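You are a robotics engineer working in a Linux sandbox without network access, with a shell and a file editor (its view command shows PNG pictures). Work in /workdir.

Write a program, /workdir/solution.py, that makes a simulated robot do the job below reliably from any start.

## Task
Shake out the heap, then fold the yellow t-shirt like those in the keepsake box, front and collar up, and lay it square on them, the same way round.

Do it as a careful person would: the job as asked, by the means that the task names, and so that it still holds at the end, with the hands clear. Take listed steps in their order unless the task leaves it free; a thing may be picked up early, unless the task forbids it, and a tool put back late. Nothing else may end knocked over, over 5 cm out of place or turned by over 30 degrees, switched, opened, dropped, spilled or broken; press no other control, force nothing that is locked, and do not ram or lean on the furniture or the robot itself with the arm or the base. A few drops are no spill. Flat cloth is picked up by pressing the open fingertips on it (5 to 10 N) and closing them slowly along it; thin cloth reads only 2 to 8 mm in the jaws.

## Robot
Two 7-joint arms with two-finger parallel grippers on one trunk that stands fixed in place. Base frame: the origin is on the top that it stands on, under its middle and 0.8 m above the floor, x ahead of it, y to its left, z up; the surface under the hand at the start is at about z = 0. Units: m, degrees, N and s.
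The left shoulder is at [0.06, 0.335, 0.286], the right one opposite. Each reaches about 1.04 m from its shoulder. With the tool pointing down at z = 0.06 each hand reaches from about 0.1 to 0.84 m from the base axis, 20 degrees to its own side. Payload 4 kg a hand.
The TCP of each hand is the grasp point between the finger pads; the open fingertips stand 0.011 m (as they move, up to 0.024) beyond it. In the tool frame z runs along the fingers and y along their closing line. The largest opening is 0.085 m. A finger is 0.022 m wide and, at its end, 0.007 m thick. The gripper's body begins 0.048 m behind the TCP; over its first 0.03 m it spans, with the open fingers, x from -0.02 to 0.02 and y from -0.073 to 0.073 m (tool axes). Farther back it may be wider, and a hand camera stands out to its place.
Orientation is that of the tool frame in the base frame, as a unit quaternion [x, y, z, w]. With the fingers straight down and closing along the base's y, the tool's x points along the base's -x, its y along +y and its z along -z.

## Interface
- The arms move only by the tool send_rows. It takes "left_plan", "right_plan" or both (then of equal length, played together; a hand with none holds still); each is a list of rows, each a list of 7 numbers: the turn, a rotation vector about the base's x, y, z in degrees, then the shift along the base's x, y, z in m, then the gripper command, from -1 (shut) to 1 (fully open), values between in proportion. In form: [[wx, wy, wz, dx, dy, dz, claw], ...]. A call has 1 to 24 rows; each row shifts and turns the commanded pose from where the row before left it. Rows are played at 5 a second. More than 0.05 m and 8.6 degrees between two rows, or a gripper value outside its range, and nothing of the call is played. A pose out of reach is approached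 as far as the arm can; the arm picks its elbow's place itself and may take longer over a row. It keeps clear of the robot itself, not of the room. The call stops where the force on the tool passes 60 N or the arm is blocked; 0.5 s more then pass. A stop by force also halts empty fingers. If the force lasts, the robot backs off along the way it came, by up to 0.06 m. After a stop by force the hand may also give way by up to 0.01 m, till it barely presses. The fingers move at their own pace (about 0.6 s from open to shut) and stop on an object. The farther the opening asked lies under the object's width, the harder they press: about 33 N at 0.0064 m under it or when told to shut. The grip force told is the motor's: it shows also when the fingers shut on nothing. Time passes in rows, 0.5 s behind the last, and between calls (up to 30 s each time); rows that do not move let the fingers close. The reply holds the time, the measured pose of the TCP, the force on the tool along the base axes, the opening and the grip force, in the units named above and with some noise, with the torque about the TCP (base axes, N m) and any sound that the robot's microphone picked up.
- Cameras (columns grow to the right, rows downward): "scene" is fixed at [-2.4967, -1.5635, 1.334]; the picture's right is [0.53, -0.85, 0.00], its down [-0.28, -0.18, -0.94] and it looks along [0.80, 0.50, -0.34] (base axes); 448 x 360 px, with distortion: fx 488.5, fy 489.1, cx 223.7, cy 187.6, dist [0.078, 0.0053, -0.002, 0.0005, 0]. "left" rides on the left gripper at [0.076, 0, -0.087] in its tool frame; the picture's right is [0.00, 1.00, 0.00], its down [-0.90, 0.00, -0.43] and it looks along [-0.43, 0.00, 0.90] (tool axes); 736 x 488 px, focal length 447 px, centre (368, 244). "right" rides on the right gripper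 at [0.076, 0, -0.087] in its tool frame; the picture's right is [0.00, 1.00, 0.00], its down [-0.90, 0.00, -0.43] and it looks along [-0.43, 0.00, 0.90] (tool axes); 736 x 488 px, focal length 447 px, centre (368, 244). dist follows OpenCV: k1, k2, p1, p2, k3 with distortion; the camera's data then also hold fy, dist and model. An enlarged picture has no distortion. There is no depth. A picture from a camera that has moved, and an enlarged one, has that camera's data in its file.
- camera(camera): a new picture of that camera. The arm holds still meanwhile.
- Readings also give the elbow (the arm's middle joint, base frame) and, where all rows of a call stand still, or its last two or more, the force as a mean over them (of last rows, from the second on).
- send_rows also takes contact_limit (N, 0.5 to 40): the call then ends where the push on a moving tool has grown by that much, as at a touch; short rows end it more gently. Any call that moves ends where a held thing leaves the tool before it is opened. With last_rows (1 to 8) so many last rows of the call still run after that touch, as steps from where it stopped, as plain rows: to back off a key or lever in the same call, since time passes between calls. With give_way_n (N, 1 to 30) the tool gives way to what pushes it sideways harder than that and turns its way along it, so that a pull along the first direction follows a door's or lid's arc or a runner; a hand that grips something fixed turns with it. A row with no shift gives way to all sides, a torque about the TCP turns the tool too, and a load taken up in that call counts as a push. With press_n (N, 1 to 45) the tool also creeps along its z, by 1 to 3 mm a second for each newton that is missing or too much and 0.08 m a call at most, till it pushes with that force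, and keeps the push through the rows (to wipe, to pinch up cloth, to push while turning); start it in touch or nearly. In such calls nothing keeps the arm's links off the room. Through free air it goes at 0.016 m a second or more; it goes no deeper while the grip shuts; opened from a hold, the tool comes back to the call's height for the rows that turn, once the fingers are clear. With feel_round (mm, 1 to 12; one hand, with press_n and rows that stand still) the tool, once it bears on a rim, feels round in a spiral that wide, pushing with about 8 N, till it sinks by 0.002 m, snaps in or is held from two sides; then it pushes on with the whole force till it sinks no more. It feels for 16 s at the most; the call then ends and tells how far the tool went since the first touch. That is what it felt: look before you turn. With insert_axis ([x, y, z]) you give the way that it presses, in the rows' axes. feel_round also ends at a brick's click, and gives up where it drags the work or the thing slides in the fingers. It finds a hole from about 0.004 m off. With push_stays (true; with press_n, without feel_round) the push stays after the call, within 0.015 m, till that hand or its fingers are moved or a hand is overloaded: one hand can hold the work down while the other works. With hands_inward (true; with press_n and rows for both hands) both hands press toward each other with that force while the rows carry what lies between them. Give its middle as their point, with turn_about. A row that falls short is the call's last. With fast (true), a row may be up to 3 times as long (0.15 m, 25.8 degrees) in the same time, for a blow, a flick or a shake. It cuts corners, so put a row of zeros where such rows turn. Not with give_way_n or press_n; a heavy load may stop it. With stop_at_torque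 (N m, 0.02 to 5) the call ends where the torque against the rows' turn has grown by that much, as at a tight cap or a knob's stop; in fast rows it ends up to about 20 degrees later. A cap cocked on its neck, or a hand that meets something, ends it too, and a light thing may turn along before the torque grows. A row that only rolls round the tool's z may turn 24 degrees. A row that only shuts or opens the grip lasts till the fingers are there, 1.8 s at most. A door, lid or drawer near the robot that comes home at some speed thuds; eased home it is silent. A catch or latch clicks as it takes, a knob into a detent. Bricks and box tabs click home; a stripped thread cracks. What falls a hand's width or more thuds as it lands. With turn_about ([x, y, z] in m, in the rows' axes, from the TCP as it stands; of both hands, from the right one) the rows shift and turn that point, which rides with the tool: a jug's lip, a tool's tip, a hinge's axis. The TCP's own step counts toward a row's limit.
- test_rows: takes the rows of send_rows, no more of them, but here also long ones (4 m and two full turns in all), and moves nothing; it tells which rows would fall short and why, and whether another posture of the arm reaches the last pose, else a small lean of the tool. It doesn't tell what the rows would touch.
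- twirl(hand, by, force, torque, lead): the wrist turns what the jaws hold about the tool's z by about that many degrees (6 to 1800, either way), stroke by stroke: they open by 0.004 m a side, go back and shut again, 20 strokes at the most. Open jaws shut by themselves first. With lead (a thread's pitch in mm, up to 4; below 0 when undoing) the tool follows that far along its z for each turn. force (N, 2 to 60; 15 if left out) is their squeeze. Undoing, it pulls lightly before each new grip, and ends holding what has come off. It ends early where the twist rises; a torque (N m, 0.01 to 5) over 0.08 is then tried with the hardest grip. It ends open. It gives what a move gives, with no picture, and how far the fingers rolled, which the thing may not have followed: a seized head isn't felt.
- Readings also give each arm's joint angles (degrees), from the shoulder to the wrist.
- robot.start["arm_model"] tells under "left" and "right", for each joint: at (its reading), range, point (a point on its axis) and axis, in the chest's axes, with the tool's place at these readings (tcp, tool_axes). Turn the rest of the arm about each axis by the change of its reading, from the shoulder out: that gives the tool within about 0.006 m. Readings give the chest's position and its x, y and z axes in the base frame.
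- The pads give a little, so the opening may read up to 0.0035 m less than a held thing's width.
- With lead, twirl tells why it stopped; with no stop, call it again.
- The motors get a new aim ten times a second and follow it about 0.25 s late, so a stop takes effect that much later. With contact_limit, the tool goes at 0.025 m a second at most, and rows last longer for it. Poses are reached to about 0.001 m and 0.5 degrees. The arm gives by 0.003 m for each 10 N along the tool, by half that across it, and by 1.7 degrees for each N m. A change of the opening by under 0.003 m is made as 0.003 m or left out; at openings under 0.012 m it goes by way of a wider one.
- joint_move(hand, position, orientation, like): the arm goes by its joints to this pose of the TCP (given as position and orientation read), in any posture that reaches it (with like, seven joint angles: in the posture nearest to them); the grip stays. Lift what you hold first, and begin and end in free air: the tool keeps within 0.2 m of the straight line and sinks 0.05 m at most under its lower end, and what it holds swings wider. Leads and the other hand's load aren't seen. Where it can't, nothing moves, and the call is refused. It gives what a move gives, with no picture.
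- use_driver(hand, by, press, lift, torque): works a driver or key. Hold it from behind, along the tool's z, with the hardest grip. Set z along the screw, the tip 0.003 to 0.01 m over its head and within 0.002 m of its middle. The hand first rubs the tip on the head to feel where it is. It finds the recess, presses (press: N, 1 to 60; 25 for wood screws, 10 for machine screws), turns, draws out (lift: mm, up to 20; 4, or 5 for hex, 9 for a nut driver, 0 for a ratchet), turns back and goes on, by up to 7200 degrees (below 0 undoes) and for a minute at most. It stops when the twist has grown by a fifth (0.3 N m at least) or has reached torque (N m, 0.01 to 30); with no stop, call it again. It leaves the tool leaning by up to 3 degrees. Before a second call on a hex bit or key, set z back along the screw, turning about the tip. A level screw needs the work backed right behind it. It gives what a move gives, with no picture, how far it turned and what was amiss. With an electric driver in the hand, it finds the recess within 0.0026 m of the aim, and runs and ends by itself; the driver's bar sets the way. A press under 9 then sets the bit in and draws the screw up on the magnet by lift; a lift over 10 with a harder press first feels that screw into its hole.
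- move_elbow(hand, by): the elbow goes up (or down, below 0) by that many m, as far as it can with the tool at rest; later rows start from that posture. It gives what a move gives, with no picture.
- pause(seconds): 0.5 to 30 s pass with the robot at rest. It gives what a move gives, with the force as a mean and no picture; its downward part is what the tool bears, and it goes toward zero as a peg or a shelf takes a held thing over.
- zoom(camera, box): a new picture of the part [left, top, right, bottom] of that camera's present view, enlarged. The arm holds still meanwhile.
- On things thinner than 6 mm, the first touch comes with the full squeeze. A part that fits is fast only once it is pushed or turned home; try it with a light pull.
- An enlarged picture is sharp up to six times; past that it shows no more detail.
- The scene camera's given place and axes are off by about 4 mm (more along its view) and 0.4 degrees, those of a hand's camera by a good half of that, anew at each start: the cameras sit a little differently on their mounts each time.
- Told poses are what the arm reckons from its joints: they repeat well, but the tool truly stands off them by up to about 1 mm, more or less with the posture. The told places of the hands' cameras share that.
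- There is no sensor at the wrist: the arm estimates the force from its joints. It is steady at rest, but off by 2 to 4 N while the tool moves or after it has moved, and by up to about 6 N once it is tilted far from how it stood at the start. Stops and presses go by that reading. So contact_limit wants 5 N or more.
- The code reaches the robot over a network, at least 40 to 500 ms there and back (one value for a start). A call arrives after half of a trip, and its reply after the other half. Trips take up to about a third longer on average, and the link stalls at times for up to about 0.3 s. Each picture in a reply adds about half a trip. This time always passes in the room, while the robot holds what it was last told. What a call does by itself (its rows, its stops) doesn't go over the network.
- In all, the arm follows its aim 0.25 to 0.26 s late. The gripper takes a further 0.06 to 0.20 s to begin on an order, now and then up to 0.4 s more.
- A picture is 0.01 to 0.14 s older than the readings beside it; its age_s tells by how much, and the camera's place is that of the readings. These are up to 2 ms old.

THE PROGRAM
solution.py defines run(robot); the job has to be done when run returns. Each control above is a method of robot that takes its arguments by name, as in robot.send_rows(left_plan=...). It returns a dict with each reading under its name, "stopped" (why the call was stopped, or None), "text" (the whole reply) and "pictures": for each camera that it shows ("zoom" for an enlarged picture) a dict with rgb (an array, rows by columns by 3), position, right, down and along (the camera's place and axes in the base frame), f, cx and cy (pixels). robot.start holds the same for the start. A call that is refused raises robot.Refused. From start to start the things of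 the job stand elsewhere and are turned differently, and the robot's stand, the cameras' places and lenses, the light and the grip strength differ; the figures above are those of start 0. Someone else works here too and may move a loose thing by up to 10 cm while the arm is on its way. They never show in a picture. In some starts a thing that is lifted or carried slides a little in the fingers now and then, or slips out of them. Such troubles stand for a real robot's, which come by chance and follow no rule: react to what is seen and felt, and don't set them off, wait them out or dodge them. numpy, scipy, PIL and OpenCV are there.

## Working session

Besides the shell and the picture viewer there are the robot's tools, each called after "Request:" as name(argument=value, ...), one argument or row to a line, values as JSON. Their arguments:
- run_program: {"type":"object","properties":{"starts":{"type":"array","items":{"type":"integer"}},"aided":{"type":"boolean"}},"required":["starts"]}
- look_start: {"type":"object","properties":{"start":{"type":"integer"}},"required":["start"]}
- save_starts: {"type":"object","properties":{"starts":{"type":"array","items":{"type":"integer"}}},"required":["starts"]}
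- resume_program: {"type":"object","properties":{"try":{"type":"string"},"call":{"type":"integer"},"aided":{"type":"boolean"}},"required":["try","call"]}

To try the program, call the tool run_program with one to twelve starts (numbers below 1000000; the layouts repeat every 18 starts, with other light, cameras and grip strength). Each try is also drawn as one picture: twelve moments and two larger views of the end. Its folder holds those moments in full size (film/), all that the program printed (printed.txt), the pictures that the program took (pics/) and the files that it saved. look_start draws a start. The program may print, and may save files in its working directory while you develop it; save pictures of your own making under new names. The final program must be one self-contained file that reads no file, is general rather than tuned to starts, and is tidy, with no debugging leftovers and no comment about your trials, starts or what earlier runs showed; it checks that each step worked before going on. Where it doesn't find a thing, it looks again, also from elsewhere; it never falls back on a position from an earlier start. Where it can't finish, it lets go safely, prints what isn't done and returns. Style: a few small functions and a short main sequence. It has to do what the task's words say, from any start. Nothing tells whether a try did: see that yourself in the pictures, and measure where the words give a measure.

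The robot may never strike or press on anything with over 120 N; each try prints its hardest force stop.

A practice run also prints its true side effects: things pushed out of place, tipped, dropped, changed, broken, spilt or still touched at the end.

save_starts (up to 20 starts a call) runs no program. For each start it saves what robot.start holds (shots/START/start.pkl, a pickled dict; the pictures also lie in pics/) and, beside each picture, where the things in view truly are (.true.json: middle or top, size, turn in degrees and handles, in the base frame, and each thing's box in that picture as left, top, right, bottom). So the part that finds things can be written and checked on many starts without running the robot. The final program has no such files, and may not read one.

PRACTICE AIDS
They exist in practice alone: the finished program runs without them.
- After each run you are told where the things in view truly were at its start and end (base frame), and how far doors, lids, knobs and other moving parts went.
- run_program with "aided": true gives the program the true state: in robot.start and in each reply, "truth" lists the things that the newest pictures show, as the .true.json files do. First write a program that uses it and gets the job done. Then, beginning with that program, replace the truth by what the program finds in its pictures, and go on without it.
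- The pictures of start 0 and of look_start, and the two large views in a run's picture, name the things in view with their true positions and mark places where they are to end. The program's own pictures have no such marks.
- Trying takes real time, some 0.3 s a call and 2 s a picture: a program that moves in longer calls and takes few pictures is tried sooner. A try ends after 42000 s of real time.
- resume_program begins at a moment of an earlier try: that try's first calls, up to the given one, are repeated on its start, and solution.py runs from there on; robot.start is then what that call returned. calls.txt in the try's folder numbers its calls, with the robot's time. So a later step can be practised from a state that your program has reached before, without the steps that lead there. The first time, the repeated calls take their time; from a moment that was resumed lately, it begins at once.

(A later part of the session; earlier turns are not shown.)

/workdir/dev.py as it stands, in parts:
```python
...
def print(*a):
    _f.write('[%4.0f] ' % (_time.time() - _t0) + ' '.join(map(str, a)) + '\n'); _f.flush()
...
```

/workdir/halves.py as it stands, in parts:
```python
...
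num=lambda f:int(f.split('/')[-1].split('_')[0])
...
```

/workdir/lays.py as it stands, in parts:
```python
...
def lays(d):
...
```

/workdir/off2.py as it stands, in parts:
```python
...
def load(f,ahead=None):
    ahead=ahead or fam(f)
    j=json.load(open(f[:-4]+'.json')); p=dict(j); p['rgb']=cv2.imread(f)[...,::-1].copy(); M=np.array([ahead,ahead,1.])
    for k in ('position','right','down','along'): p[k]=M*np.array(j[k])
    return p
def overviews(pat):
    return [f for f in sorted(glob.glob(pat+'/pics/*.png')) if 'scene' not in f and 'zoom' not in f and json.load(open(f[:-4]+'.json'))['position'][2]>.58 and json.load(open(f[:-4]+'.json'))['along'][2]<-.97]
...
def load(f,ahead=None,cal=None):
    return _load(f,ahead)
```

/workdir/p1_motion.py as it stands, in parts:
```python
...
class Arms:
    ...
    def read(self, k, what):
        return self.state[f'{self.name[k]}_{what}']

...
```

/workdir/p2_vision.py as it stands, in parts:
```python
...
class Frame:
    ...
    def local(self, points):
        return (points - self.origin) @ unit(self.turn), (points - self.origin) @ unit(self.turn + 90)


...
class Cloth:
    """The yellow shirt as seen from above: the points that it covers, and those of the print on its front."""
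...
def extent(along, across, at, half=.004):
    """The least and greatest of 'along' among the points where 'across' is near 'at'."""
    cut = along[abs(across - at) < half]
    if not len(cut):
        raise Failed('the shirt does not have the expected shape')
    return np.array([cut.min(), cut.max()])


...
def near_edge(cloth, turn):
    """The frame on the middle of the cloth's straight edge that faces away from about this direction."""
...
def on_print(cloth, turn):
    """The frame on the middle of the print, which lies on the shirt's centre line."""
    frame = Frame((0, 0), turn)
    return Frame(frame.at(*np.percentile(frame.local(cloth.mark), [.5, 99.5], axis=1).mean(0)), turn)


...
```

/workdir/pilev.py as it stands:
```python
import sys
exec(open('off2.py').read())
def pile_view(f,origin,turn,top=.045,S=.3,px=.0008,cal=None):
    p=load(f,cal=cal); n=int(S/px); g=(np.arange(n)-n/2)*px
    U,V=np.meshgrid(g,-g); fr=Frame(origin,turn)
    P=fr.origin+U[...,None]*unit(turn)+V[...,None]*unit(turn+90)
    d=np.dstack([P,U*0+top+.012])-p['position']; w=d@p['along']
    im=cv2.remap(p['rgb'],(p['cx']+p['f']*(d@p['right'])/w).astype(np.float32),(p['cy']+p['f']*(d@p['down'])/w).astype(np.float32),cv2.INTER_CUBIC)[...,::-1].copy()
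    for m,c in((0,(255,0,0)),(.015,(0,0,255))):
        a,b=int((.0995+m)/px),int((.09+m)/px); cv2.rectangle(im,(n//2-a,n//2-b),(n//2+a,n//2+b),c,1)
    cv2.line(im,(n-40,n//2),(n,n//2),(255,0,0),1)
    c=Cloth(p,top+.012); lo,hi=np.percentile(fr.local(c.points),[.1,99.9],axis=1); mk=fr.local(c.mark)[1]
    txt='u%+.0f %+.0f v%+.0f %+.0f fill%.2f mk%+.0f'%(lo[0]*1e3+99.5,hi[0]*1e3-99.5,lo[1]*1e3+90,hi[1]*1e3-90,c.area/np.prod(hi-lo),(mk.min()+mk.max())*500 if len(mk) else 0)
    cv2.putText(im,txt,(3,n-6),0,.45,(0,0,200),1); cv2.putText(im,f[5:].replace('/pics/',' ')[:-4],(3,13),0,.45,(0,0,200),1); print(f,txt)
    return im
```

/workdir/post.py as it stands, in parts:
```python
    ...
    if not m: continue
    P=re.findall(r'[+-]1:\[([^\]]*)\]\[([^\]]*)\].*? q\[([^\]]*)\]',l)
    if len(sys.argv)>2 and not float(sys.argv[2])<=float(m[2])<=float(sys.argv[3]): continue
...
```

```bash
cd /workdir && cat lays.py && cat dev.py d0.py && cat flats.py && cat sumr.sh && ls runs | tail -40
```

```text
# every lay on the pile in these runs: picture + edge numbers
exec(open('pilev.py').read())
import re
def lays(d):
    near='left' if fam(d)>0 else 'right'
    fs=[f for f in sorted(glob.glob(d+'/pics/*_%s.png'%near),key=lambda f:int(f.split('/')[-1].split('_')[0])) if '/000_' not in f]
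    seen=[]; out=[]
    for f in fs:
        j=json.load(open(f[:-4]+'.json'))
        if j['along'][2]>-.95: continue
        p=load(f); pl=find_pile(p)
        if pl and Cloth(p,.05).area<.01: seen.append((p['position'],pl)); fresh=True
        elif len(seen)>=2 and fresh and Cloth(p,.05).area>.01:
            S=seen[-2:]; rim=crossing([e for e,s in S],[np.r_[s.origin,s.top]-e for e,s in S])
            out.append((f,fs[0],Frame(rim[:2],*np.mean([[s.turn,s.width,s.length] for e,s in S],axis=0),rim[2]+.012))); fresh=False
    return out
if __name__=='__main__':
    ims=[]
    for d in [x for a in sys.argv[1:] for x in sorted(glob.glob('runs/'+a))]:
        for f,cal,pl in lays(d):
            ims.append(pile_view(f,pl.origin,pl.turn,pl.top,S=.27,px=.0009)); p=load(f); c=Cloth(p,pl.top+.012); u,v=pl.local(c.points)
            try: print('    +v',[int(1e3*extent(v,u,x)[1]) for x in (-.08,-.05,0,.05)],'-v',[int(1e3*extent(v,u,x)[0]) for x in (-.08,0,.05)],'rough %.2f'%roughness(p,pl),fault(p,pl))
            except Failed: pass
    n=min(4,len(ims)); ims+=[ims[0]*0]*(-len(ims)%n)
    cv2.imwrite('my/a.png',np.vstack([np.hstack(ims[i:i+n]) for i in range(0,len(ims),n)]))

# ---- development hooks
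import time as _time
_f = open('log.txt', 'w'); _t0 = _time.time()
def print(*a):
    _f.write('[%4.0f] ' % (_time.time() - _t0) + ' '.join(map(str, a)) + '\n'); _f.flush()
np.set_printoptions(precision=3, suppress=True, linewidth=200)
def show(s, tag=''):
    print(tag, 't', s.state['t'], *[f"{k:+d}:{s.pose(k)[:3]}{s.pose(k)[3:].round().astype(int)} F{s.flip*s.read(k,'contact_force')} gap{s.read(k,'finger_gap')} e{s.read(k,'elbow')[2]:.2f} q{np.round(s.read(k,'joint angles')).astype(int).tolist()}".replace('  ',' ') for k in BOTH])
_path = Arms.path
def _p(s, *ways, **kw):
    import sys
    fr = sys._getframe(1); tag = '%s:%d' % (fr.f_code.co_name, fr.f_lineno)
    try:
        _path(s, *ways, **kw); show(s, tag + (' STOP ' + str(s.state['stopped']) if s.state['stopped'] else ''))
        if 'out of reach' in s.state['text'] or 'leant' in s.state['text']: print('>> SHORT', tag, [l[:230] for l in s.state['text'].split('\n') if 'out of reach' in l or 'leant' in l])
    except Failed as e:
        show(s, tag + ' FAILED ' + str(e)); print('   goal', ways[-1], [l for l in s.state['text'].split('\n') if not l.startswith(('left_', 'right_', 't:', 'chest'))])
        if not globals().get('DRY'): raise
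Arms.path = _p
_look = Arms.look
def _l(s, k):
    p = _look(s, k)
    if p['position'][2] > .58 or (k == NEAR and p['position'][1] > .45 and p['along'][2] < -.97):
        X, Y = np.meshgrid(np.arange(0, .56, .002), np.arange(0, .56, .002)); z = .005
        if p['position'][2] > .58: X = X - .02; Y = Y - .22
        else: X = X * .6 + p['position'][0] - .13; Y = Y * .6 + p['position'][1] - .2; z = .055
        d = np.dstack([X, Y, X * 0 + z]) - p['position']; w = d @ p['along']
        im = cv2.remap(p['rgb'], (p['cx'] + p['f'] * (d @ p['right']) / w).astype(np.float32), (p['cy'] + p['f'] * (d @ p['down']) / w).astype(np.float32), cv2.INTER_LINEAR)
        if yellow(dict(p, rgb=im)).sum() > 2000: cv2.imwrite('top%04d.png' % s.state['t'], im[::-1, :, ::-1])
    return p
Arms.look = _l
def _trace(name, fmt):
    f = globals()[name]
    def g(*a, **k):
        r = f(*a, **k); print('>>', name, fmt(r)); return r
    globals()[name] = g
_fr = lambda r: r and np.r_[r.origin, r.turn, r.width, r.length, r.top]
for _n in ('find_hem', 'flat_body', 'measure_pile', 'find_box', 'near_edge'): _trace(_n, _fr)
for _n in ('roughness', 'fault', 'take_lowest', 'lowest_point', 'free_limit', 'sleeve_ends', 'inside'): _trace(_n, lambda r: r)
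_jaws = Arms.jaws
def _j(s, hands, gap, *a, **k):
    _jaws(s, hands, gap, *a, **k); print('>> jaws', gap, [(h, s.read(h, 'finger_gap'), s.read(h, 'contact_force')[2]) for h in hands], s.state['stopped'])
Arms.jaws = _j
PATIENCE = 470
_fault = fault
def fault(*a):
    _fault(*a)
# flat state before every half fold, in the hem frame, with the pinch places
exec(open('halves.py').read().rsplit("if __name__",1)[0])
pile=Frame((0,0),0,.171,.19)
ims=[]; px=.002
for d in [x for a in sys.argv[1:] for x in sorted(glob.glob('runs/'+a))]:
    ov=sorted(overviews(d),key=num)
    for f,cal,pl in lays(d):
        o=[o for o in ov if num(o)<num(f)][-2]; p=load(o); c=Cloth(p,.006); s=find_hem(c,pile)
        im=rect(p,s,-.02,.38,-.23,.23,px); fold=s.length-pl.length+.001
        sides=extent(*s.local(c.points)[::-1],fold-.03)
        for k in BOTH:
            x,y=int((fold+.02)/px),int((.23-(sides.mean()+k*(np.ptp(sides)/2-.018)))/px); cv2.rectangle(im,(x-7,y-5),(x+7,y+5),(0,0,255))
        cv2.line(im,(0,115),(200,115),(255,0,0)); cv2.line(im,(10,0),(10,230),(255,0,0))
        cv2.putText(im,d[5:].replace('_start',':')+' '+str(num(f))+' %.1f'%s.turn,(12,12),0,.42,(0,0,255)); ims.append(im)
n=min(6,len(ims)); ims+=[ims[0]*0]*(-len(ims)%n)
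cv2.imwrite('my/a.png',np.vstack([np.hstack(ims[i:i+n]) for i in range(0,len(ims),n)]))
#!/bin/bash
# sumr.sh RUN : compact story of each start
for d in runs/$1_start*; do echo "=== ${d#runs/} $(grep -o 'e0\.[0-9]*' $d/log.txt | sort | head -1)"; ./lg.sh $d/log.txt | grep -E '>>|FAILED|again|Not done|folded on' | grep -vE '>> (inside|near_edge|lowest_point \[|jaws \.0|find_box|free_limit|sleeve_ends)' | sed -E 's/^\[[0-9]*\] //; s/>> //; s/\(-?1,0?([.0-9]*),[-.0-9]*\)/\1/g; s/jaws 0 //; s/\] None/]/; s/(take_lowest .[0-9]{3})[0-9]*/\1/; s/take_lowest/span/; s/ t [0-9.]* \+1.*//; s/find_hem/hem/; s/measure_pile/pile/' | cut -c1-150 | tr '\n' ' '; echo; done
033_start228
033_start230
033_start231
033_start233
034_start216
034_start236
034_start237
034_start238
034_start239
034_start241
034_start243
034_start244
034_start245
034_start247
034_start248
034_start250
035_start252
035_start253
035_start254
035_start255
035_start256
035_start258
035_start259
035_start260
035_start264
035_start266
035_start267
035_start269
036_start272
036_start273
036_start275
036_start277
036_start279
036_start280
036_start281
036_start282
036_start283
036_start284
036_start286
036_start287
```

```bash
cd /workdir && python3 lays.py '036*'
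```

```text
runs/036_start273/pics/323_right.png u-21 -1 v-1 -10 fill0.90 mk-3
    +v [77, 79, 80, 76] -v [-88, -89, -91] rough 0.06 it is not square on the pile
runs/036_start275/pics/410_left.png u-0 +5 v+2 +0 fill0.89 mk-5
    +v [75, 92, 87, 82] -v [-82, -85, -88] rough 0.07 None
runs/036_start277/pics/302_right.png u-24 -3 v+3 +2 fill0.90 mk+0
    +v [71, 83, 92, 90] -v [-82, -85, -88] rough 0.35 it is not square on the pile
runs/036_start280/pics/330_left.png u-0 -2 v+8 -16 fill0.93 mk+3
    +v [68, 71, 74, 71] -v [-76, -79, -84] rough 0.07 it is not the shape of the others
runs/036_start281/pics/302_right.png u-3 -0 v+4 +10 fill0.89 mk+2
    +v [71, 87, 97, 99] -v [-84, -85, -87] rough 0.04 None
runs/036_start282/pics/324_left.png u+0 +1 v+4 -16 fill0.93 mk+1
    +v [64, 68, 73, 74] -v [-83, -84, -85] rough 0.07 it is not the shape of the others
runs/036_start283/pics/327_left.png u-1 +8 v+2 -2 fill0.91 mk-3
    +v [87, 87, 88, 83] -v [-86, -83, -84] rough 0.08 None
runs/036_start284/pics/305_right.png u-7 +1 v+5 -5 fill0.92 mk+0
    +v [76, 83, 85, 82] -v [-84, -82, -83] rough 0.06 None
runs/036_start286/pics/298_left.png u-1 -0 v-1 -8 fill0.90 mk-5
    +v [68, 78, 82, 75] -v [-81, -88, -90] rough 0.05 None
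runs/036_start287/pics/298_left.png u+1 +11 v+7 -20 fill0.91 mk+1
    +v [65, 67, 69, 70] -v [-74, -80, -84] rough 0.07 it is not square on the pile
```

View /workdir/my/a.png

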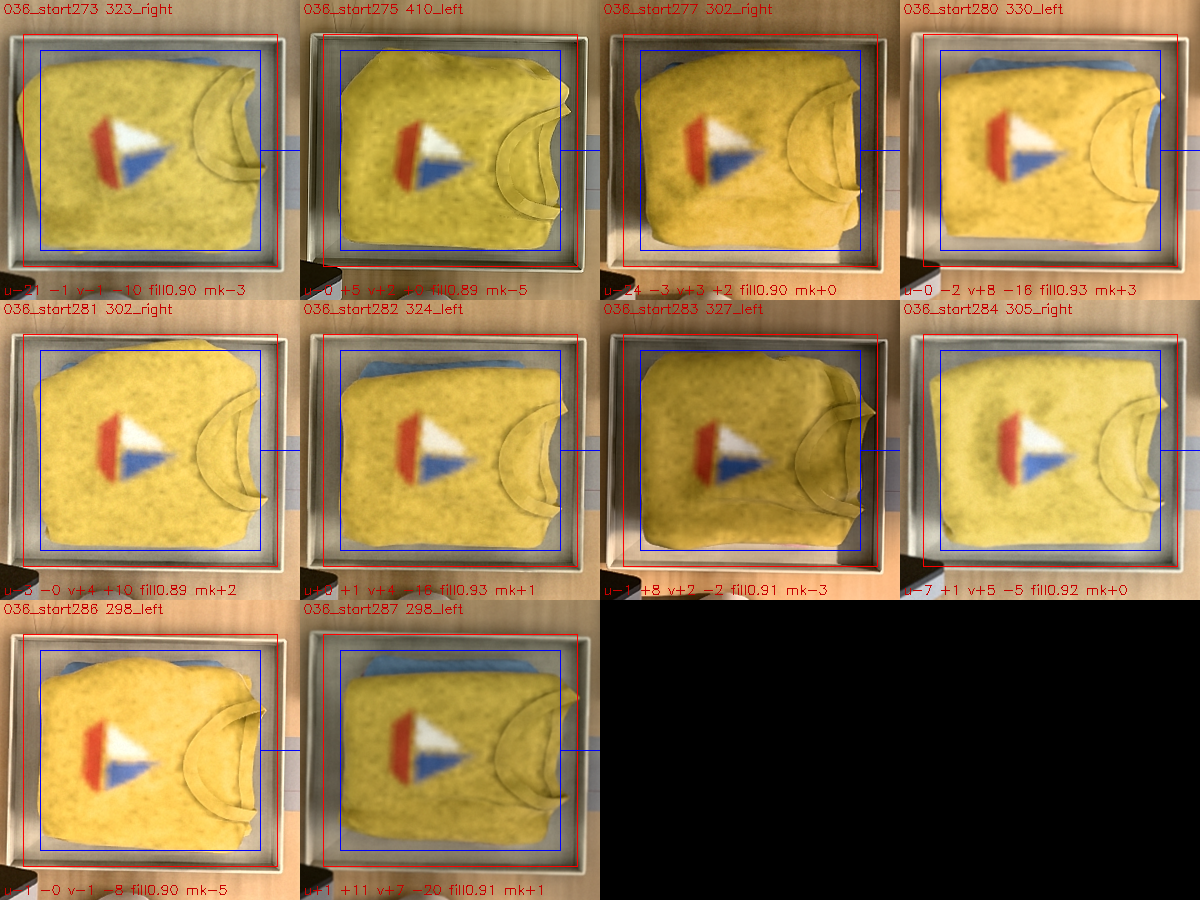

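```bash
cd /workdir && cat pilev.py && cat halves.py && cat off2.py
```

```text
import sys
exec(open('off2.py').read())
def pile_view(f,origin,turn,top=.045,S=.3,px=.0008,cal=None):
    p=load(f,cal=cal); n=int(S/px); g=(np.arange(n)-n/2)*px
    U,V=np.meshgrid(g,-g); fr=Frame(origin,turn)
    P=fr.origin+U[...,None]*unit(turn)+V[...,None]*unit(turn+90)
    d=np.dstack([P,U*0+top+.012])-p['position']; w=d@p['along']
    im=cv2.remap(p['rgb'],(p['cx']+p['f']*(d@p['right'])/w).astype(np.float32),(p['cy']+p['f']*(d@p['down'])/w).astype(np.float32),cv2.INTER_CUBIC)[...,::-1].copy()
    for m,c in((0,(255,0,0)),(.015,(0,0,255))):
        a,b=int((.0995+m)/px),int((.09+m)/px); cv2.rectangle(im,(n//2-a,n//2-b),(n//2+a,n//2+b),c,1)
    cv2.line(im,(n-40,n//2),(n,n//2),(255,0,0),1)
    c=Cloth(p,top+.012); lo,hi=np.percentile(fr.local(c.points),[.1,99.9],axis=1); mk=fr.local(c.mark)[1]
    txt='u%+.0f %+.0f v%+.0f %+.0f fill%.2f mk%+.0f'%(lo[0]*1e3+99.5,hi[0]*1e3-99.5,lo[1]*1e3+90,hi[1]*1e3-90,c.area/np.prod(hi-lo),(mk.min()+mk.max())*500 if len(mk) else 0)
    cv2.putText(im,txt,(3,n-6),0,.45,(0,0,200),1); cv2.putText(im,f[5:].replace('/pics/',' ')[:-4],(3,13),0,.45,(0,0,200),1); print(f,txt)
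    return im
# half-folded state before every lay, rectified in its own frame, with the pinch places
exec(open('lays.py').read().split("if __name__")[0])
num=lambda f:int(f.split('/')[-1].split('_')[0])
def rect(p,fr,u0,u1,v0,v1,px,z=.006):
    U,V=np.meshgrid(np.arange(u0,u1,px),np.arange(v1,v0,-px))
    P=fr.origin+U[...,None]*unit(fr.turn)+V[...,None]*unit(fr.turn+90)
    d=np.dstack([P,U*0+z])-p['position']; w=d@p['along']
    return cv2.remap(p['rgb'],(p['cx']+p['f']*(d@p['right'])/w).astype(np.float32),(p['cy']+p['f']*(d@p['down'])/w).astype(np.float32),cv2.INTER_CUBIC)[...,::-1].copy()
if __name__=='__main__':
    ims=[]; px=.0012
    for d in [x for a in sys.argv[1:] for x in sorted(glob.glob('runs/'+a))]:
        ov=sorted(overviews(d),key=num)
        for f,cal,pl in lays(d):
            o=[o for o in ov if num(o)<num(f)][-1]; p=load(o); h=Cloth(p,.006); hf=near_edge(h,0)
            im=rect(p,hf,-.015,.225,-.23,.23,px)
            ac=hf.local(h.mark)[1]; line=(ac.min()+ac.max())/4-pl.width/2+(-.003 if '034' in d else .002)
            for e in extent(*hf.local(h.points),line)+[.021,-.023]:
                x,y=int((e+.015)/px),int((.23-line)/px); cv2.rectangle(im,(x-9,y-21),(x+9,y+21),(0,0,255))
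            cv2.putText(im,d[5:].replace('_start',':')+' '+str(num(f)),(2,12),0,.42,(0,0,255)); ims.append(im)
    n=min(6,len(ims)); ims+=[ims[0]*0]*(-len(ims)%n)
    cv2.imwrite('my/a.png',np.vstack([np.hstack(ims[i:i+n]) for i in range(0,len(ims),n)]))
import json,glob,sys
exec(open('/workdir/p1_motion.py').read()+open('/workdir/p2_vision.py').read())
np.set_printoptions(precision=3, suppress=True, linewidth=200)
def fam(f):
    import re
    return -1 if int(re.search(r'start(\d+)',f).group(1))%18 in (1,2,3,7,11,14,15) else 1
def load(f,ahead=None):
    ahead=ahead or fam(f)
    j=json.load(open(f[:-4]+'.json')); p=dict(j); p['rgb']=cv2.imread(f)[...,::-1].copy(); M=np.array([ahead,ahead,1.])
    for k in ('position','right','down','along'): p[k]=M*np.array(j[k])
    return p
def overviews(pat):
    return [f for f in sorted(glob.glob(pat+'/pics/*.png')) if 'scene' not in f and 'zoom' not in f and json.load(open(f[:-4]+'.json'))['position'][2]>.58 and json.load(open(f[:-4]+'.json'))['along'][2]<-.97]
_load=load
def load(f,ahead=None,cal=None):
    return _load(f,ahead)
```

```bash
cd /workdir && python3 lays.py '035*' && diff my/p3_035.py p3_steps.py | head -150
```

```text
runs/035_start252/pics/137_left.png u-28 +2 v-10 +4 fill0.81 mk-7
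    +v [71, 84, 89, 95] -v [-97, -99, -100] rough 0.08 None
runs/035_start253/pics/148_right.png u-5 -4 v+4 +6 fill0.90 mk-2
    +v [82, 89, 96, 91] -v [-84, -83, -84] rough 0.07 None
runs/035_start254/pics/241_right.png u-8 -3 v+10 -0 fill0.91 mk+0
    +v [79, 83, 90, 85] -v [-76, -78, -80] rough 0.06 None
runs/035_start255/pics/146_right.png u+3 -0 v-0 +8 fill0.92 mk+1
    +v [86, 91, 94, 99] -v [-80, -83, -90] rough 0.06 None
runs/035_start256/pics/140_left.png u-0 +3 v+10 +17 fill0.94 mk+3
    +v [100, 101, 106, 105] -v [-78, -79, -79] rough 0.08 it is not square on the pile
runs/035_start258/pics/139_left.png u+4 +7 v+2 -3 fill0.91 mk-5
    +v [72, 80, 88, 86] -v [-85, -86, -84] rough 0.09 None
runs/035_start260/pics/139_left.png u-17 +1 v-6 -9 fill0.85 mk-7
    +v [65, 69, 75, 81] -v [-95, -94, -91] rough 0.04 it is not square on the pile
runs/035_start266/pics/147_right.png u+2 +2 v+3 +3 fill0.89 mk-5
    +v [80, 83, 90, 93] -v [-82, -85, -87] rough 0.06 None
runs/035_start267/pics/146_right.png u-8 +1 v+8 +1 fill0.89 mk+3
    +v [82, 87, 90, 91] -v [-79, -80, -80] rough 0.07 None
151,158c151,153
< def handhold(cloth, pile, limit):
<     """Where to pick the shirt up: by the wearer's right shoulder, if that can be told, it comes to lie front up."""
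<     wish = cloth.points.mean(0) + [.05, 0]
<     if cloth.front_up:
<         wish = cloth.mark.mean(0) + [.07, .07]
<     elif cloth.area > 2.8 * pile.width * pile.length:
<         wish += [.05, -.13]
<     return inside(cloth, np.minimum(wish, [limit - .1, 1]))
---
> def handhold(cloth):
>     """Where to pick up a heap: by the wearer's right shoulder, if that can be told, it comes to lie front up."""
>     return cloth.mark.mean(0) + .07 if cloth.front_up else cloth.points.mean(0) + [.05, 0]
166c161
<     arms.path({FAR: side_view(FAR, .45, max(.197, .25 - spot[1]))})
---
>     arms.path({FAR: side_view(FAR, .45, np.clip(.25 - spot[1], .197, .34))})
198c193
< def open_by_corners(arms, pile, limit):
---
> def lay_by_corners(arms, pile, limit, by_corner):
200c195
<     for passes, k in enumerate((FAR, NEAR) * 3):
---
>     for passes, k in enumerate((FAR, NEAR) * 3, by_corner):
212c207
< def open_by_sleeves(arms, cloth, pile, limit):
---
> def lay_by_sleeves(arms, cloth, ends, limit):
215c210
<     for k, end in sleeve_ends(cloth, pile).items():
---
>     for k, end in ends.items():
229,232c224,230
< def shake_out(arms, cloth, pile, limit):
<     lift(arms, handhold(cloth, pile, limit))
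<     open_by_corners(arms, pile, limit)
<     open_by_sleeves(arms, find_shirt(arms, pile), pile, limit)
---
> def shake_out(arms, cloth, pile, limit, sleeve=None):
>     """Lift the shirt, by this sleeve if one is given, shake it open and spread it with the hem toward the robot."""
>     by_sleeve = sleeve is not None
>     lift(arms, inside(cloth, np.minimum(sleeve if by_sleeve else handhold(cloth), [limit - .1, 1])))
>     lay_by_corners(arms, pile, limit, by_sleeve)
>     cloth = find_shirt(arms, pile)
>     lay_by_sleeves(arms, cloth, sleeve_ends(cloth, pile, NEAR if by_sleeve else None), limit)
235,236c233,237
< def lay_by_hem(arms, cloth, shirt, limit):
<     """Lift the shirt by both hem corners, shake it and draw it out flat with the collar far."""
---
> def lay_by_hem(arms, cloth, pile, limit):
>     """Lift the spread shirt by both hem corners, shake it and draw it out flat with the collar far."""
>     shirt = find_hem(cloth, pile)
>     if not shirt:
>         raise Failed('the hem did not come to lie open')
274,288c275,277
< def take_side_fold(arms, cloth, pile, shoulder):
<     """Pinch up the line of the far side fold through all layers; the shoulder ends that far beyond the print.
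< 
<     Return the frame between the hands, and how far its middle lies from that of the shirt's length.
<     """
<     half = near_edge(cloth, 0)
<     if not cloth.front_up or abs(half.length - pile.length - .005) > .02 or half.width < 1.5 * pile.width:
<         raise Failed('the shirt did not fold in half neatly')
<     chest, middle = half.local(on_print(cloth, half.turn).origin)
<     line = middle + .002 - pile.width / 2
<     low, high = extent(*half.local(cloth.points), line) + [.021, -.021]
<     if high < low + SPACE - .007:
<         raise Failed('the shirt folded in half askew')
<     ends = np.array([low, max(low + SPACE, min(high, chest + shoulder - .009))])
<     spots = {k: pose(*half.at(end, line), 0, half.turn, (6 * k - 2) * unit(half.turn)) for k, end in zip(BOTH, ends)}
---
> def take_side_fold(arms, ridge):
>     """Pinch up both ends of the side fold's line through all layers."""
>     spots = {k: pose(*ridge.at(-k * ridge.length / 2, 0), 0, ridge.turn, (6 * k - 2) * unit(ridge.turn)) for k in BOTH}
291d279
<     return Frame(half.at(ends.mean(), line), half.turn, length=np.ptp(ends)), ends.mean() - half.length / 2
295c283,284
<     """Carry the shirt round to the pile and lay it there in an S, which folds both sides under."""
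---
>     """Carry the half-folded shirt round to the pile and lay it there in an S, which folds both sides under."""
>     take_side_fold(arms, ridge)
308c297
<         return pile.at(offset - .001 + u, v), pile.top + z, pile.turn + twist, max(toward, clear * (z < .3)), lean, tilt
---
>         return pile.at(offset + u, v - .002), pile.top + z, pile.turn + twist, max(toward, clear * (z < .3)), lean, tilt
322,328c311,334
< def fold(arms, cloth, body, pile, limit):
<     """Fold the flat shirt and lay it on the pile; return what is wrong with it there, if anything."""
<     shoulder = np.mean([extent(*body.local(cloth.points), k * pile.width / 2)[1] for k in BOTH])
<     fold_in_half(arms, cloth, body, pile, limit)
<     pile = measure_pile(arms, pile)
<     lay_on_pile(arms, *take_side_fold(arms, find_shirt(arms, pile), pile, shoulder), pile)
<     return fault(arms.look(NEAR), pile)
---
> def fold(arms, pile, limit):
>     """Draw the spread shirt flat, fold it and lay it on the pile; return what is wrong with it there, if anything.
> 
>     While it comes out askew it is spread anew; if face down, with its sleeves changed over.
>     """
>     for askew in (4.5, 5, 5.5, 6, 7):
>         lay_by_hem(arms, find_shirt(arms, pile), pile, limit)
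>         cloth = find_shirt(arms, pile)
>         body = flat_body(cloth, pile, askew)
>         if body:
>             fold_in_half(arms, cloth, body, pile, limit)
>             pile = measure_pile(arms, pile)
>             cloth = find_shirt(arms, pile)
>             line = side_fold(cloth, body, pile)
>             if line:
>                 lay_on_pile(arms, *line, pile)
>                 return fault(arms.look(NEAR), pile)
>         if arms.state['t'] > PATIENCE:
>             break
>         if cloth.front_up:
>             lay_by_sleeves(arms, cloth, outermost(cloth), limit)
>         else:
>             shake_out(arms, cloth, pile, limit, outermost(cloth)[FAR])
>     raise Failed('the shirt would not lie flat')
334c340
<     """Look at the shirt and do what it needs next, till it lies neatly on the pile."""
---
>     """Shake out and fold the shirt till it lies neatly on the pile; return what is still amiss, if anything."""
336d341
<     hem_lays = None
339,353c344,348
<             cloth = find_shirt(arms, pile)
<             hem = None if hem_lays is None else find_hem(cloth, pile)
<             body = hem and hem_lays and flat_body(cloth, hem, 2.3 + 2.2 * hem_lays)
<             if body:
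<                 hem_lays = 0
<                 amiss = fold(arms, cloth, body, pile, limit)
<                 if not amiss or arms.state['t'] > PATIENCE / 2:
<                     return amiss
<                 print('Doing it again, because', amiss)
<             elif hem and hem_lays < (3 if cloth.front_up else 1):
<                 hem_lays += 1
<                 lay_by_hem(arms, cloth, hem, limit)
<             else:
<                 hem_lays = 0
<                 shake_out(arms, cloth, pile, limit)
---
>             shake_out(arms, find_shirt(arms, pile), pile, limit)
>             amiss = fold(arms, pile, limit)
>             if not amiss or arms.state['t'] > .6 * PATIENCE:
>                 return amiss
>             print('Doing it again, because', amiss)
```

View /workdir/my/a.png

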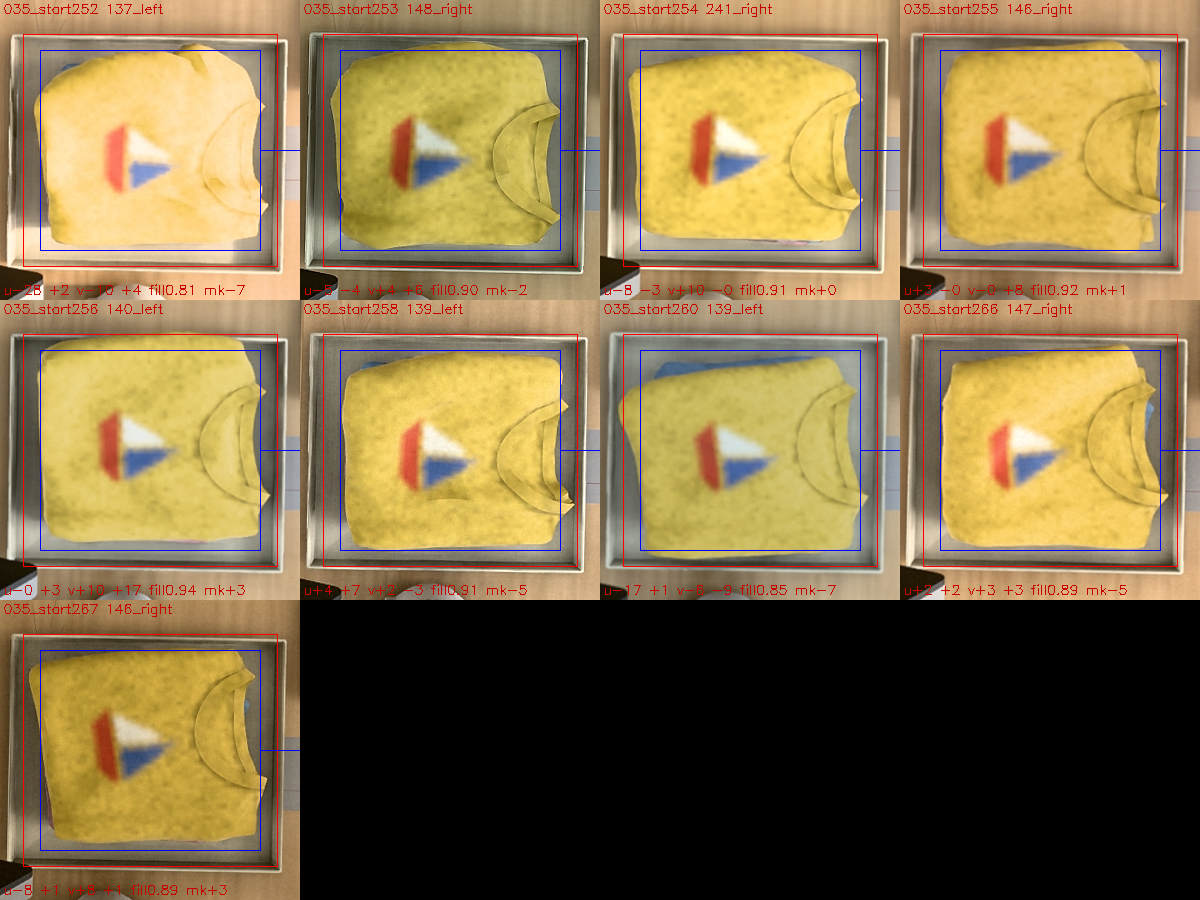

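```bash
cd /workdir && cat > vedge.py <<'EOF'
exec(open('halves.py').read().rsplit("if __name__",1)[0])
for d in [x for a in sys.argv[1:] for x in sorted(glob.glob('runs/'+a))]:
    ov=sorted(overviews(d),key=num)
    log=open(d+'/log.txt').read().split('\n') if glob.glob(d+'/log.txt') else []
    L=[l for l in log if 'carry:' in l]
    for f,cal,pl in lays(d):
        o=[o for o in ov if num(o)<num(f)][-1]; h=Cloth(load(o),.006); hf=near_edge(h,0)
        u,v=hf.local(h.points); mid=hf.local(on_print(h,hf.turn).origin)[1]
        c=Cloth(load(f),pl.top+.012,5); cu,cv=pl.local(c.points)
        e=[int(1e3*np.median([extent(cv,cu,x)[i] for x in (-.03,0,.03,.05)])) for i in (0,1)]
        txt=''
        for l in L[-4:]:
            P=[np.array(m.split(),float) for m in re.findall(r'[+-]1:\[([^\]]*)\]',l)]
            if len(P)==2: txt+=' |'+' '.join('%4.0f %3.0f'%(1e3*pl.local(p[:2])[1],1e3*(p[2]-pl.top)) for p in P)
        print(d[5:].replace('_start',':'),'AB'[fam(d)<0],e,'pile',pl.origin.round(3),'%.0f %.4f w%.3f'%(pl.turn,pl.top,pl.width),'reach %.0f %.0f body %.0f'%(1e3*(v.max()-mid),1e3*(v.min()-mid),1e3*(extent(v,u,.02)[1]-mid)),txt[-60:])
EOF
python3 vedge.py '035*' '036*'; grep -E 'carry|lay_on_pile|jaws' runs/036_start287/log.txt | tail -9 | cut -c1-330
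```

```text
035:252 A [-82, 92] pile [0.077 0.52 ] -0 0.0465 w0.171 reach 208 -191 body 150 280 | -65 312  -67 314 |  95 153   91 136 | -64  17  -62  16
035:253 B [-84, 95] pile [-0.021  0.525] 1 0.0423 w0.173 reach 188 -194 body 138 283 | -64 313  -67 313 |  96 153   92 137 | -65  17  -63  15
035:254 B [-79, 88] pile [-0.022  0.528] 1 0.0409 w0.169 reach 200 -200 body 147 284 | -65 312  -67 313 |  95 153   91 134 | -63  17  -60  17
035:255 B [-85, 95] pile [-0.017  0.527] 1 0.0462 w0.172 reach 185 -199 body 171 279 | -65 312  -66 312 |  98 153   92 136 | -65  16  -65  17
035:256 A [-80, 106] pile [0.08  0.531] 1 0.0464 w0.172 reach 197 -214 body 147 280 | -66 313  -67 314 |  96 153   93 136 | -65  16  -62  15
035:258 A [-86, 86] pile [0.074 0.516] 2 0.0457 w0.173 reach 194 -192 body 147 279 | -65 313  -67 312 |  97 154   93 136 | -66  15  -63  15
035:260 A [-93, 76] pile [0.077 0.521] 1 0.0489 w0.176 reach 197 -203 body 153 276 | -65 312  -67 313 |  98 155   93 137 | -66  15  -65  16
035:266 B [-85, 91] pile [-0.017  0.573] 1 0.0415 w0.170 reach 202 -205 body 158 285 | -64 312  -66 311 |  95 154   91 136 | -65  16  -62  17
035:267 B [-80, 91] pile [-0.023  0.53 ] 1 0.0459 w0.171 reach 198 -201 body 157 279 | -66 311  -68 313 |  94 153   92 134 | -64  16  -62  16
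036:273 B [-89, 79] pile [-0.023  0.525] 0 0.0463 w0.173 reach 192 -175 body 149 275 | -67 313  -70 313 |  94 156   91 136 | -68  16  -65  15
036:275 A [-86, 85] pile [0.081 0.527] 1 0.0425 w0.171 reach 194 -207 body 151 283 | -66 312  -69 313 |  94 153   89 135 | -66  16  -65  16
036:277 B [-86, 91] pile [-0.021  0.525] 1 0.0432 w0.169 reach 199 -183 body 171 283 | -68 313  -69 312 |  93 153   89 135 | -65  16  -62  16
036:280 A [-80, 73] pile [0.028 0.579] 1 0.0387 w0.169 reach 195 -197 body 170 287 | -67 312  -68 312 |  92 150   88 135 | -65  18  -60  19
036:281 B [-86, 98] pile [-0.022  0.528] 1 0.0494 w0.173 reach 187 -195 body 151 276 | -67 312  -69 314 |  96 156   91 138 | -68  16  -64  14
036:282 A [-85, 73] pile [0.079 0.523] 1 0.0420 w0.170 reach 201 -192 body 152 284 | -67 311  -70 313 |  92 154   88 135 | -66  16  -64  15
036:283 A [-84, 86] pile [0.078 0.526] 1 0.0420 w0.169 reach 196 -193 body 148 283 | -66 313  -69 313 |  93 153   88 135 | -65  17  -63  16
036:284 B [-83, 83] pile [-0.019  0.58 ] 0 0.0490 w0.173 reach 167 -194 body 139 276 | -67 313  -68 314 |  95 155   91 136 | -67  15  -65  16
036:286 A [-88, 78] pile [0.078 0.525] 1 0.0437 w0.170 reach 184 -205 body 148 281 | -67 312  -68 313 |  92 153   89 135 | -66  15  -63  15
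036:287 A [-81, 69] pile [0.077 0.527] 1 0.0388 w0.171 reach 192 -187 body 146 287 | -67 313  -68 312 |  94 153   89 136 | -65  18  -64  17
[4403] >> jaws 0 [(1, 0.0053, 12.6), (-1, 0.0048, 10.2)] None
[4444] carry:607 t 565.6 +1:[0.45 0.189 0.21 ][-90  0  0] F[ 0.1 0. -0.1] gap0.0027 e0.68 q[5, 20, -20, 97, 7, 64, 63] -1:[ 0.449 -0.07  0.211][90 0 -1] F[-0.7 -0.6 0.7] gap0.0024 e0.66 q[19, 28, -23, 86, 12, 69, 46]
[4483] carry:607 t 568.6 +1:[0.278 0.189 0.011][-90 -1  1] F[ 0.8 -0.5 0.3] gap0.0027 e0.65 q[26, 30, -9, 139, 20, 13, 37] -1:[ 0.279 -0.069 0.01 ][90 0 0] F[-0.9 -1.4 2. ] gap0.0024 e0.63 q[40, 34, -14, 126, 22, 22, 19]
[4595] >> jaws 0 [(1, 0.0068, 8.7), (-1, 0.0071, 8.6)] None
[4654] carry:607 t 602.4 +1:[0.282 0.01 0.326][-1 8 0] F[3.3 1.1 0.2] gap0.0068 e0.70 q[58, 8, -4, 91, 8, 78, -62] -1:[0.425 0.002 0.326][ 0 -20 22] F[-4.8 -2.6 -1.3] gap0.0065 e0.65 q[15, 30, -15, 68, -22, 90, -28]
[4718] carry:607 t 606.6 +1:[-0.001 0.459 0.352][1 8 0] F[3.6 0.6 0.7] gap0.0068 e0.52 q[0, -56, 26, 111, 21, 113, 26] -1:[0.14 0.461 0.351][ 1 -40 64] F[-4.8 0.2 0.4] gap0.0065 e0.55 q[44, 52, -42, 72, -62, 34, -13]
[4863] carry:607 t 614.2 +1:[0.005 0.62 0.192][1 8 0] F[ 1.8 -0.5 -0.1] gap0.0068 e0.46 q[18, -66, 62, 120, 50, 93, 32] -1:[0.146 0.618 0.175][ 1 -27 80] F[-4.3 -4.  1.1] gap0.0065 e0.29 q[54, 91, -69, 50, -73, 12, 44]
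[5008] carry:607 t 620.8 +1:[0.001 0.461 0.057][ 3 35 3] F[0.9 2.9 8.8] gap0.0068 e0.24 q[-22, -97, 74, 140, 54, 86, 56] -1:[0.142 0.465 0.056][ 3 -33 40] F[-4.5 -2.4 3. ] gap0.0065 e0.44 q[60, 69, -18, 58, -50, 41, -24]
[5069] lay_on_pile:809 t 626.9 +1:[0.015 0.557 0.318][ 0 25 0] F[ 0.7 0.4 -1.2] gap0.0852 e0.52 q[-5, -57, 53, 108, 24, 93, 54] -1:[0.319 0.149 0.249][ 0 0 30] F[ 0. -0.4 -0.7] gap0.0848 e0.69 q[49, 18, -2, 100, -28, 42, -33]
```

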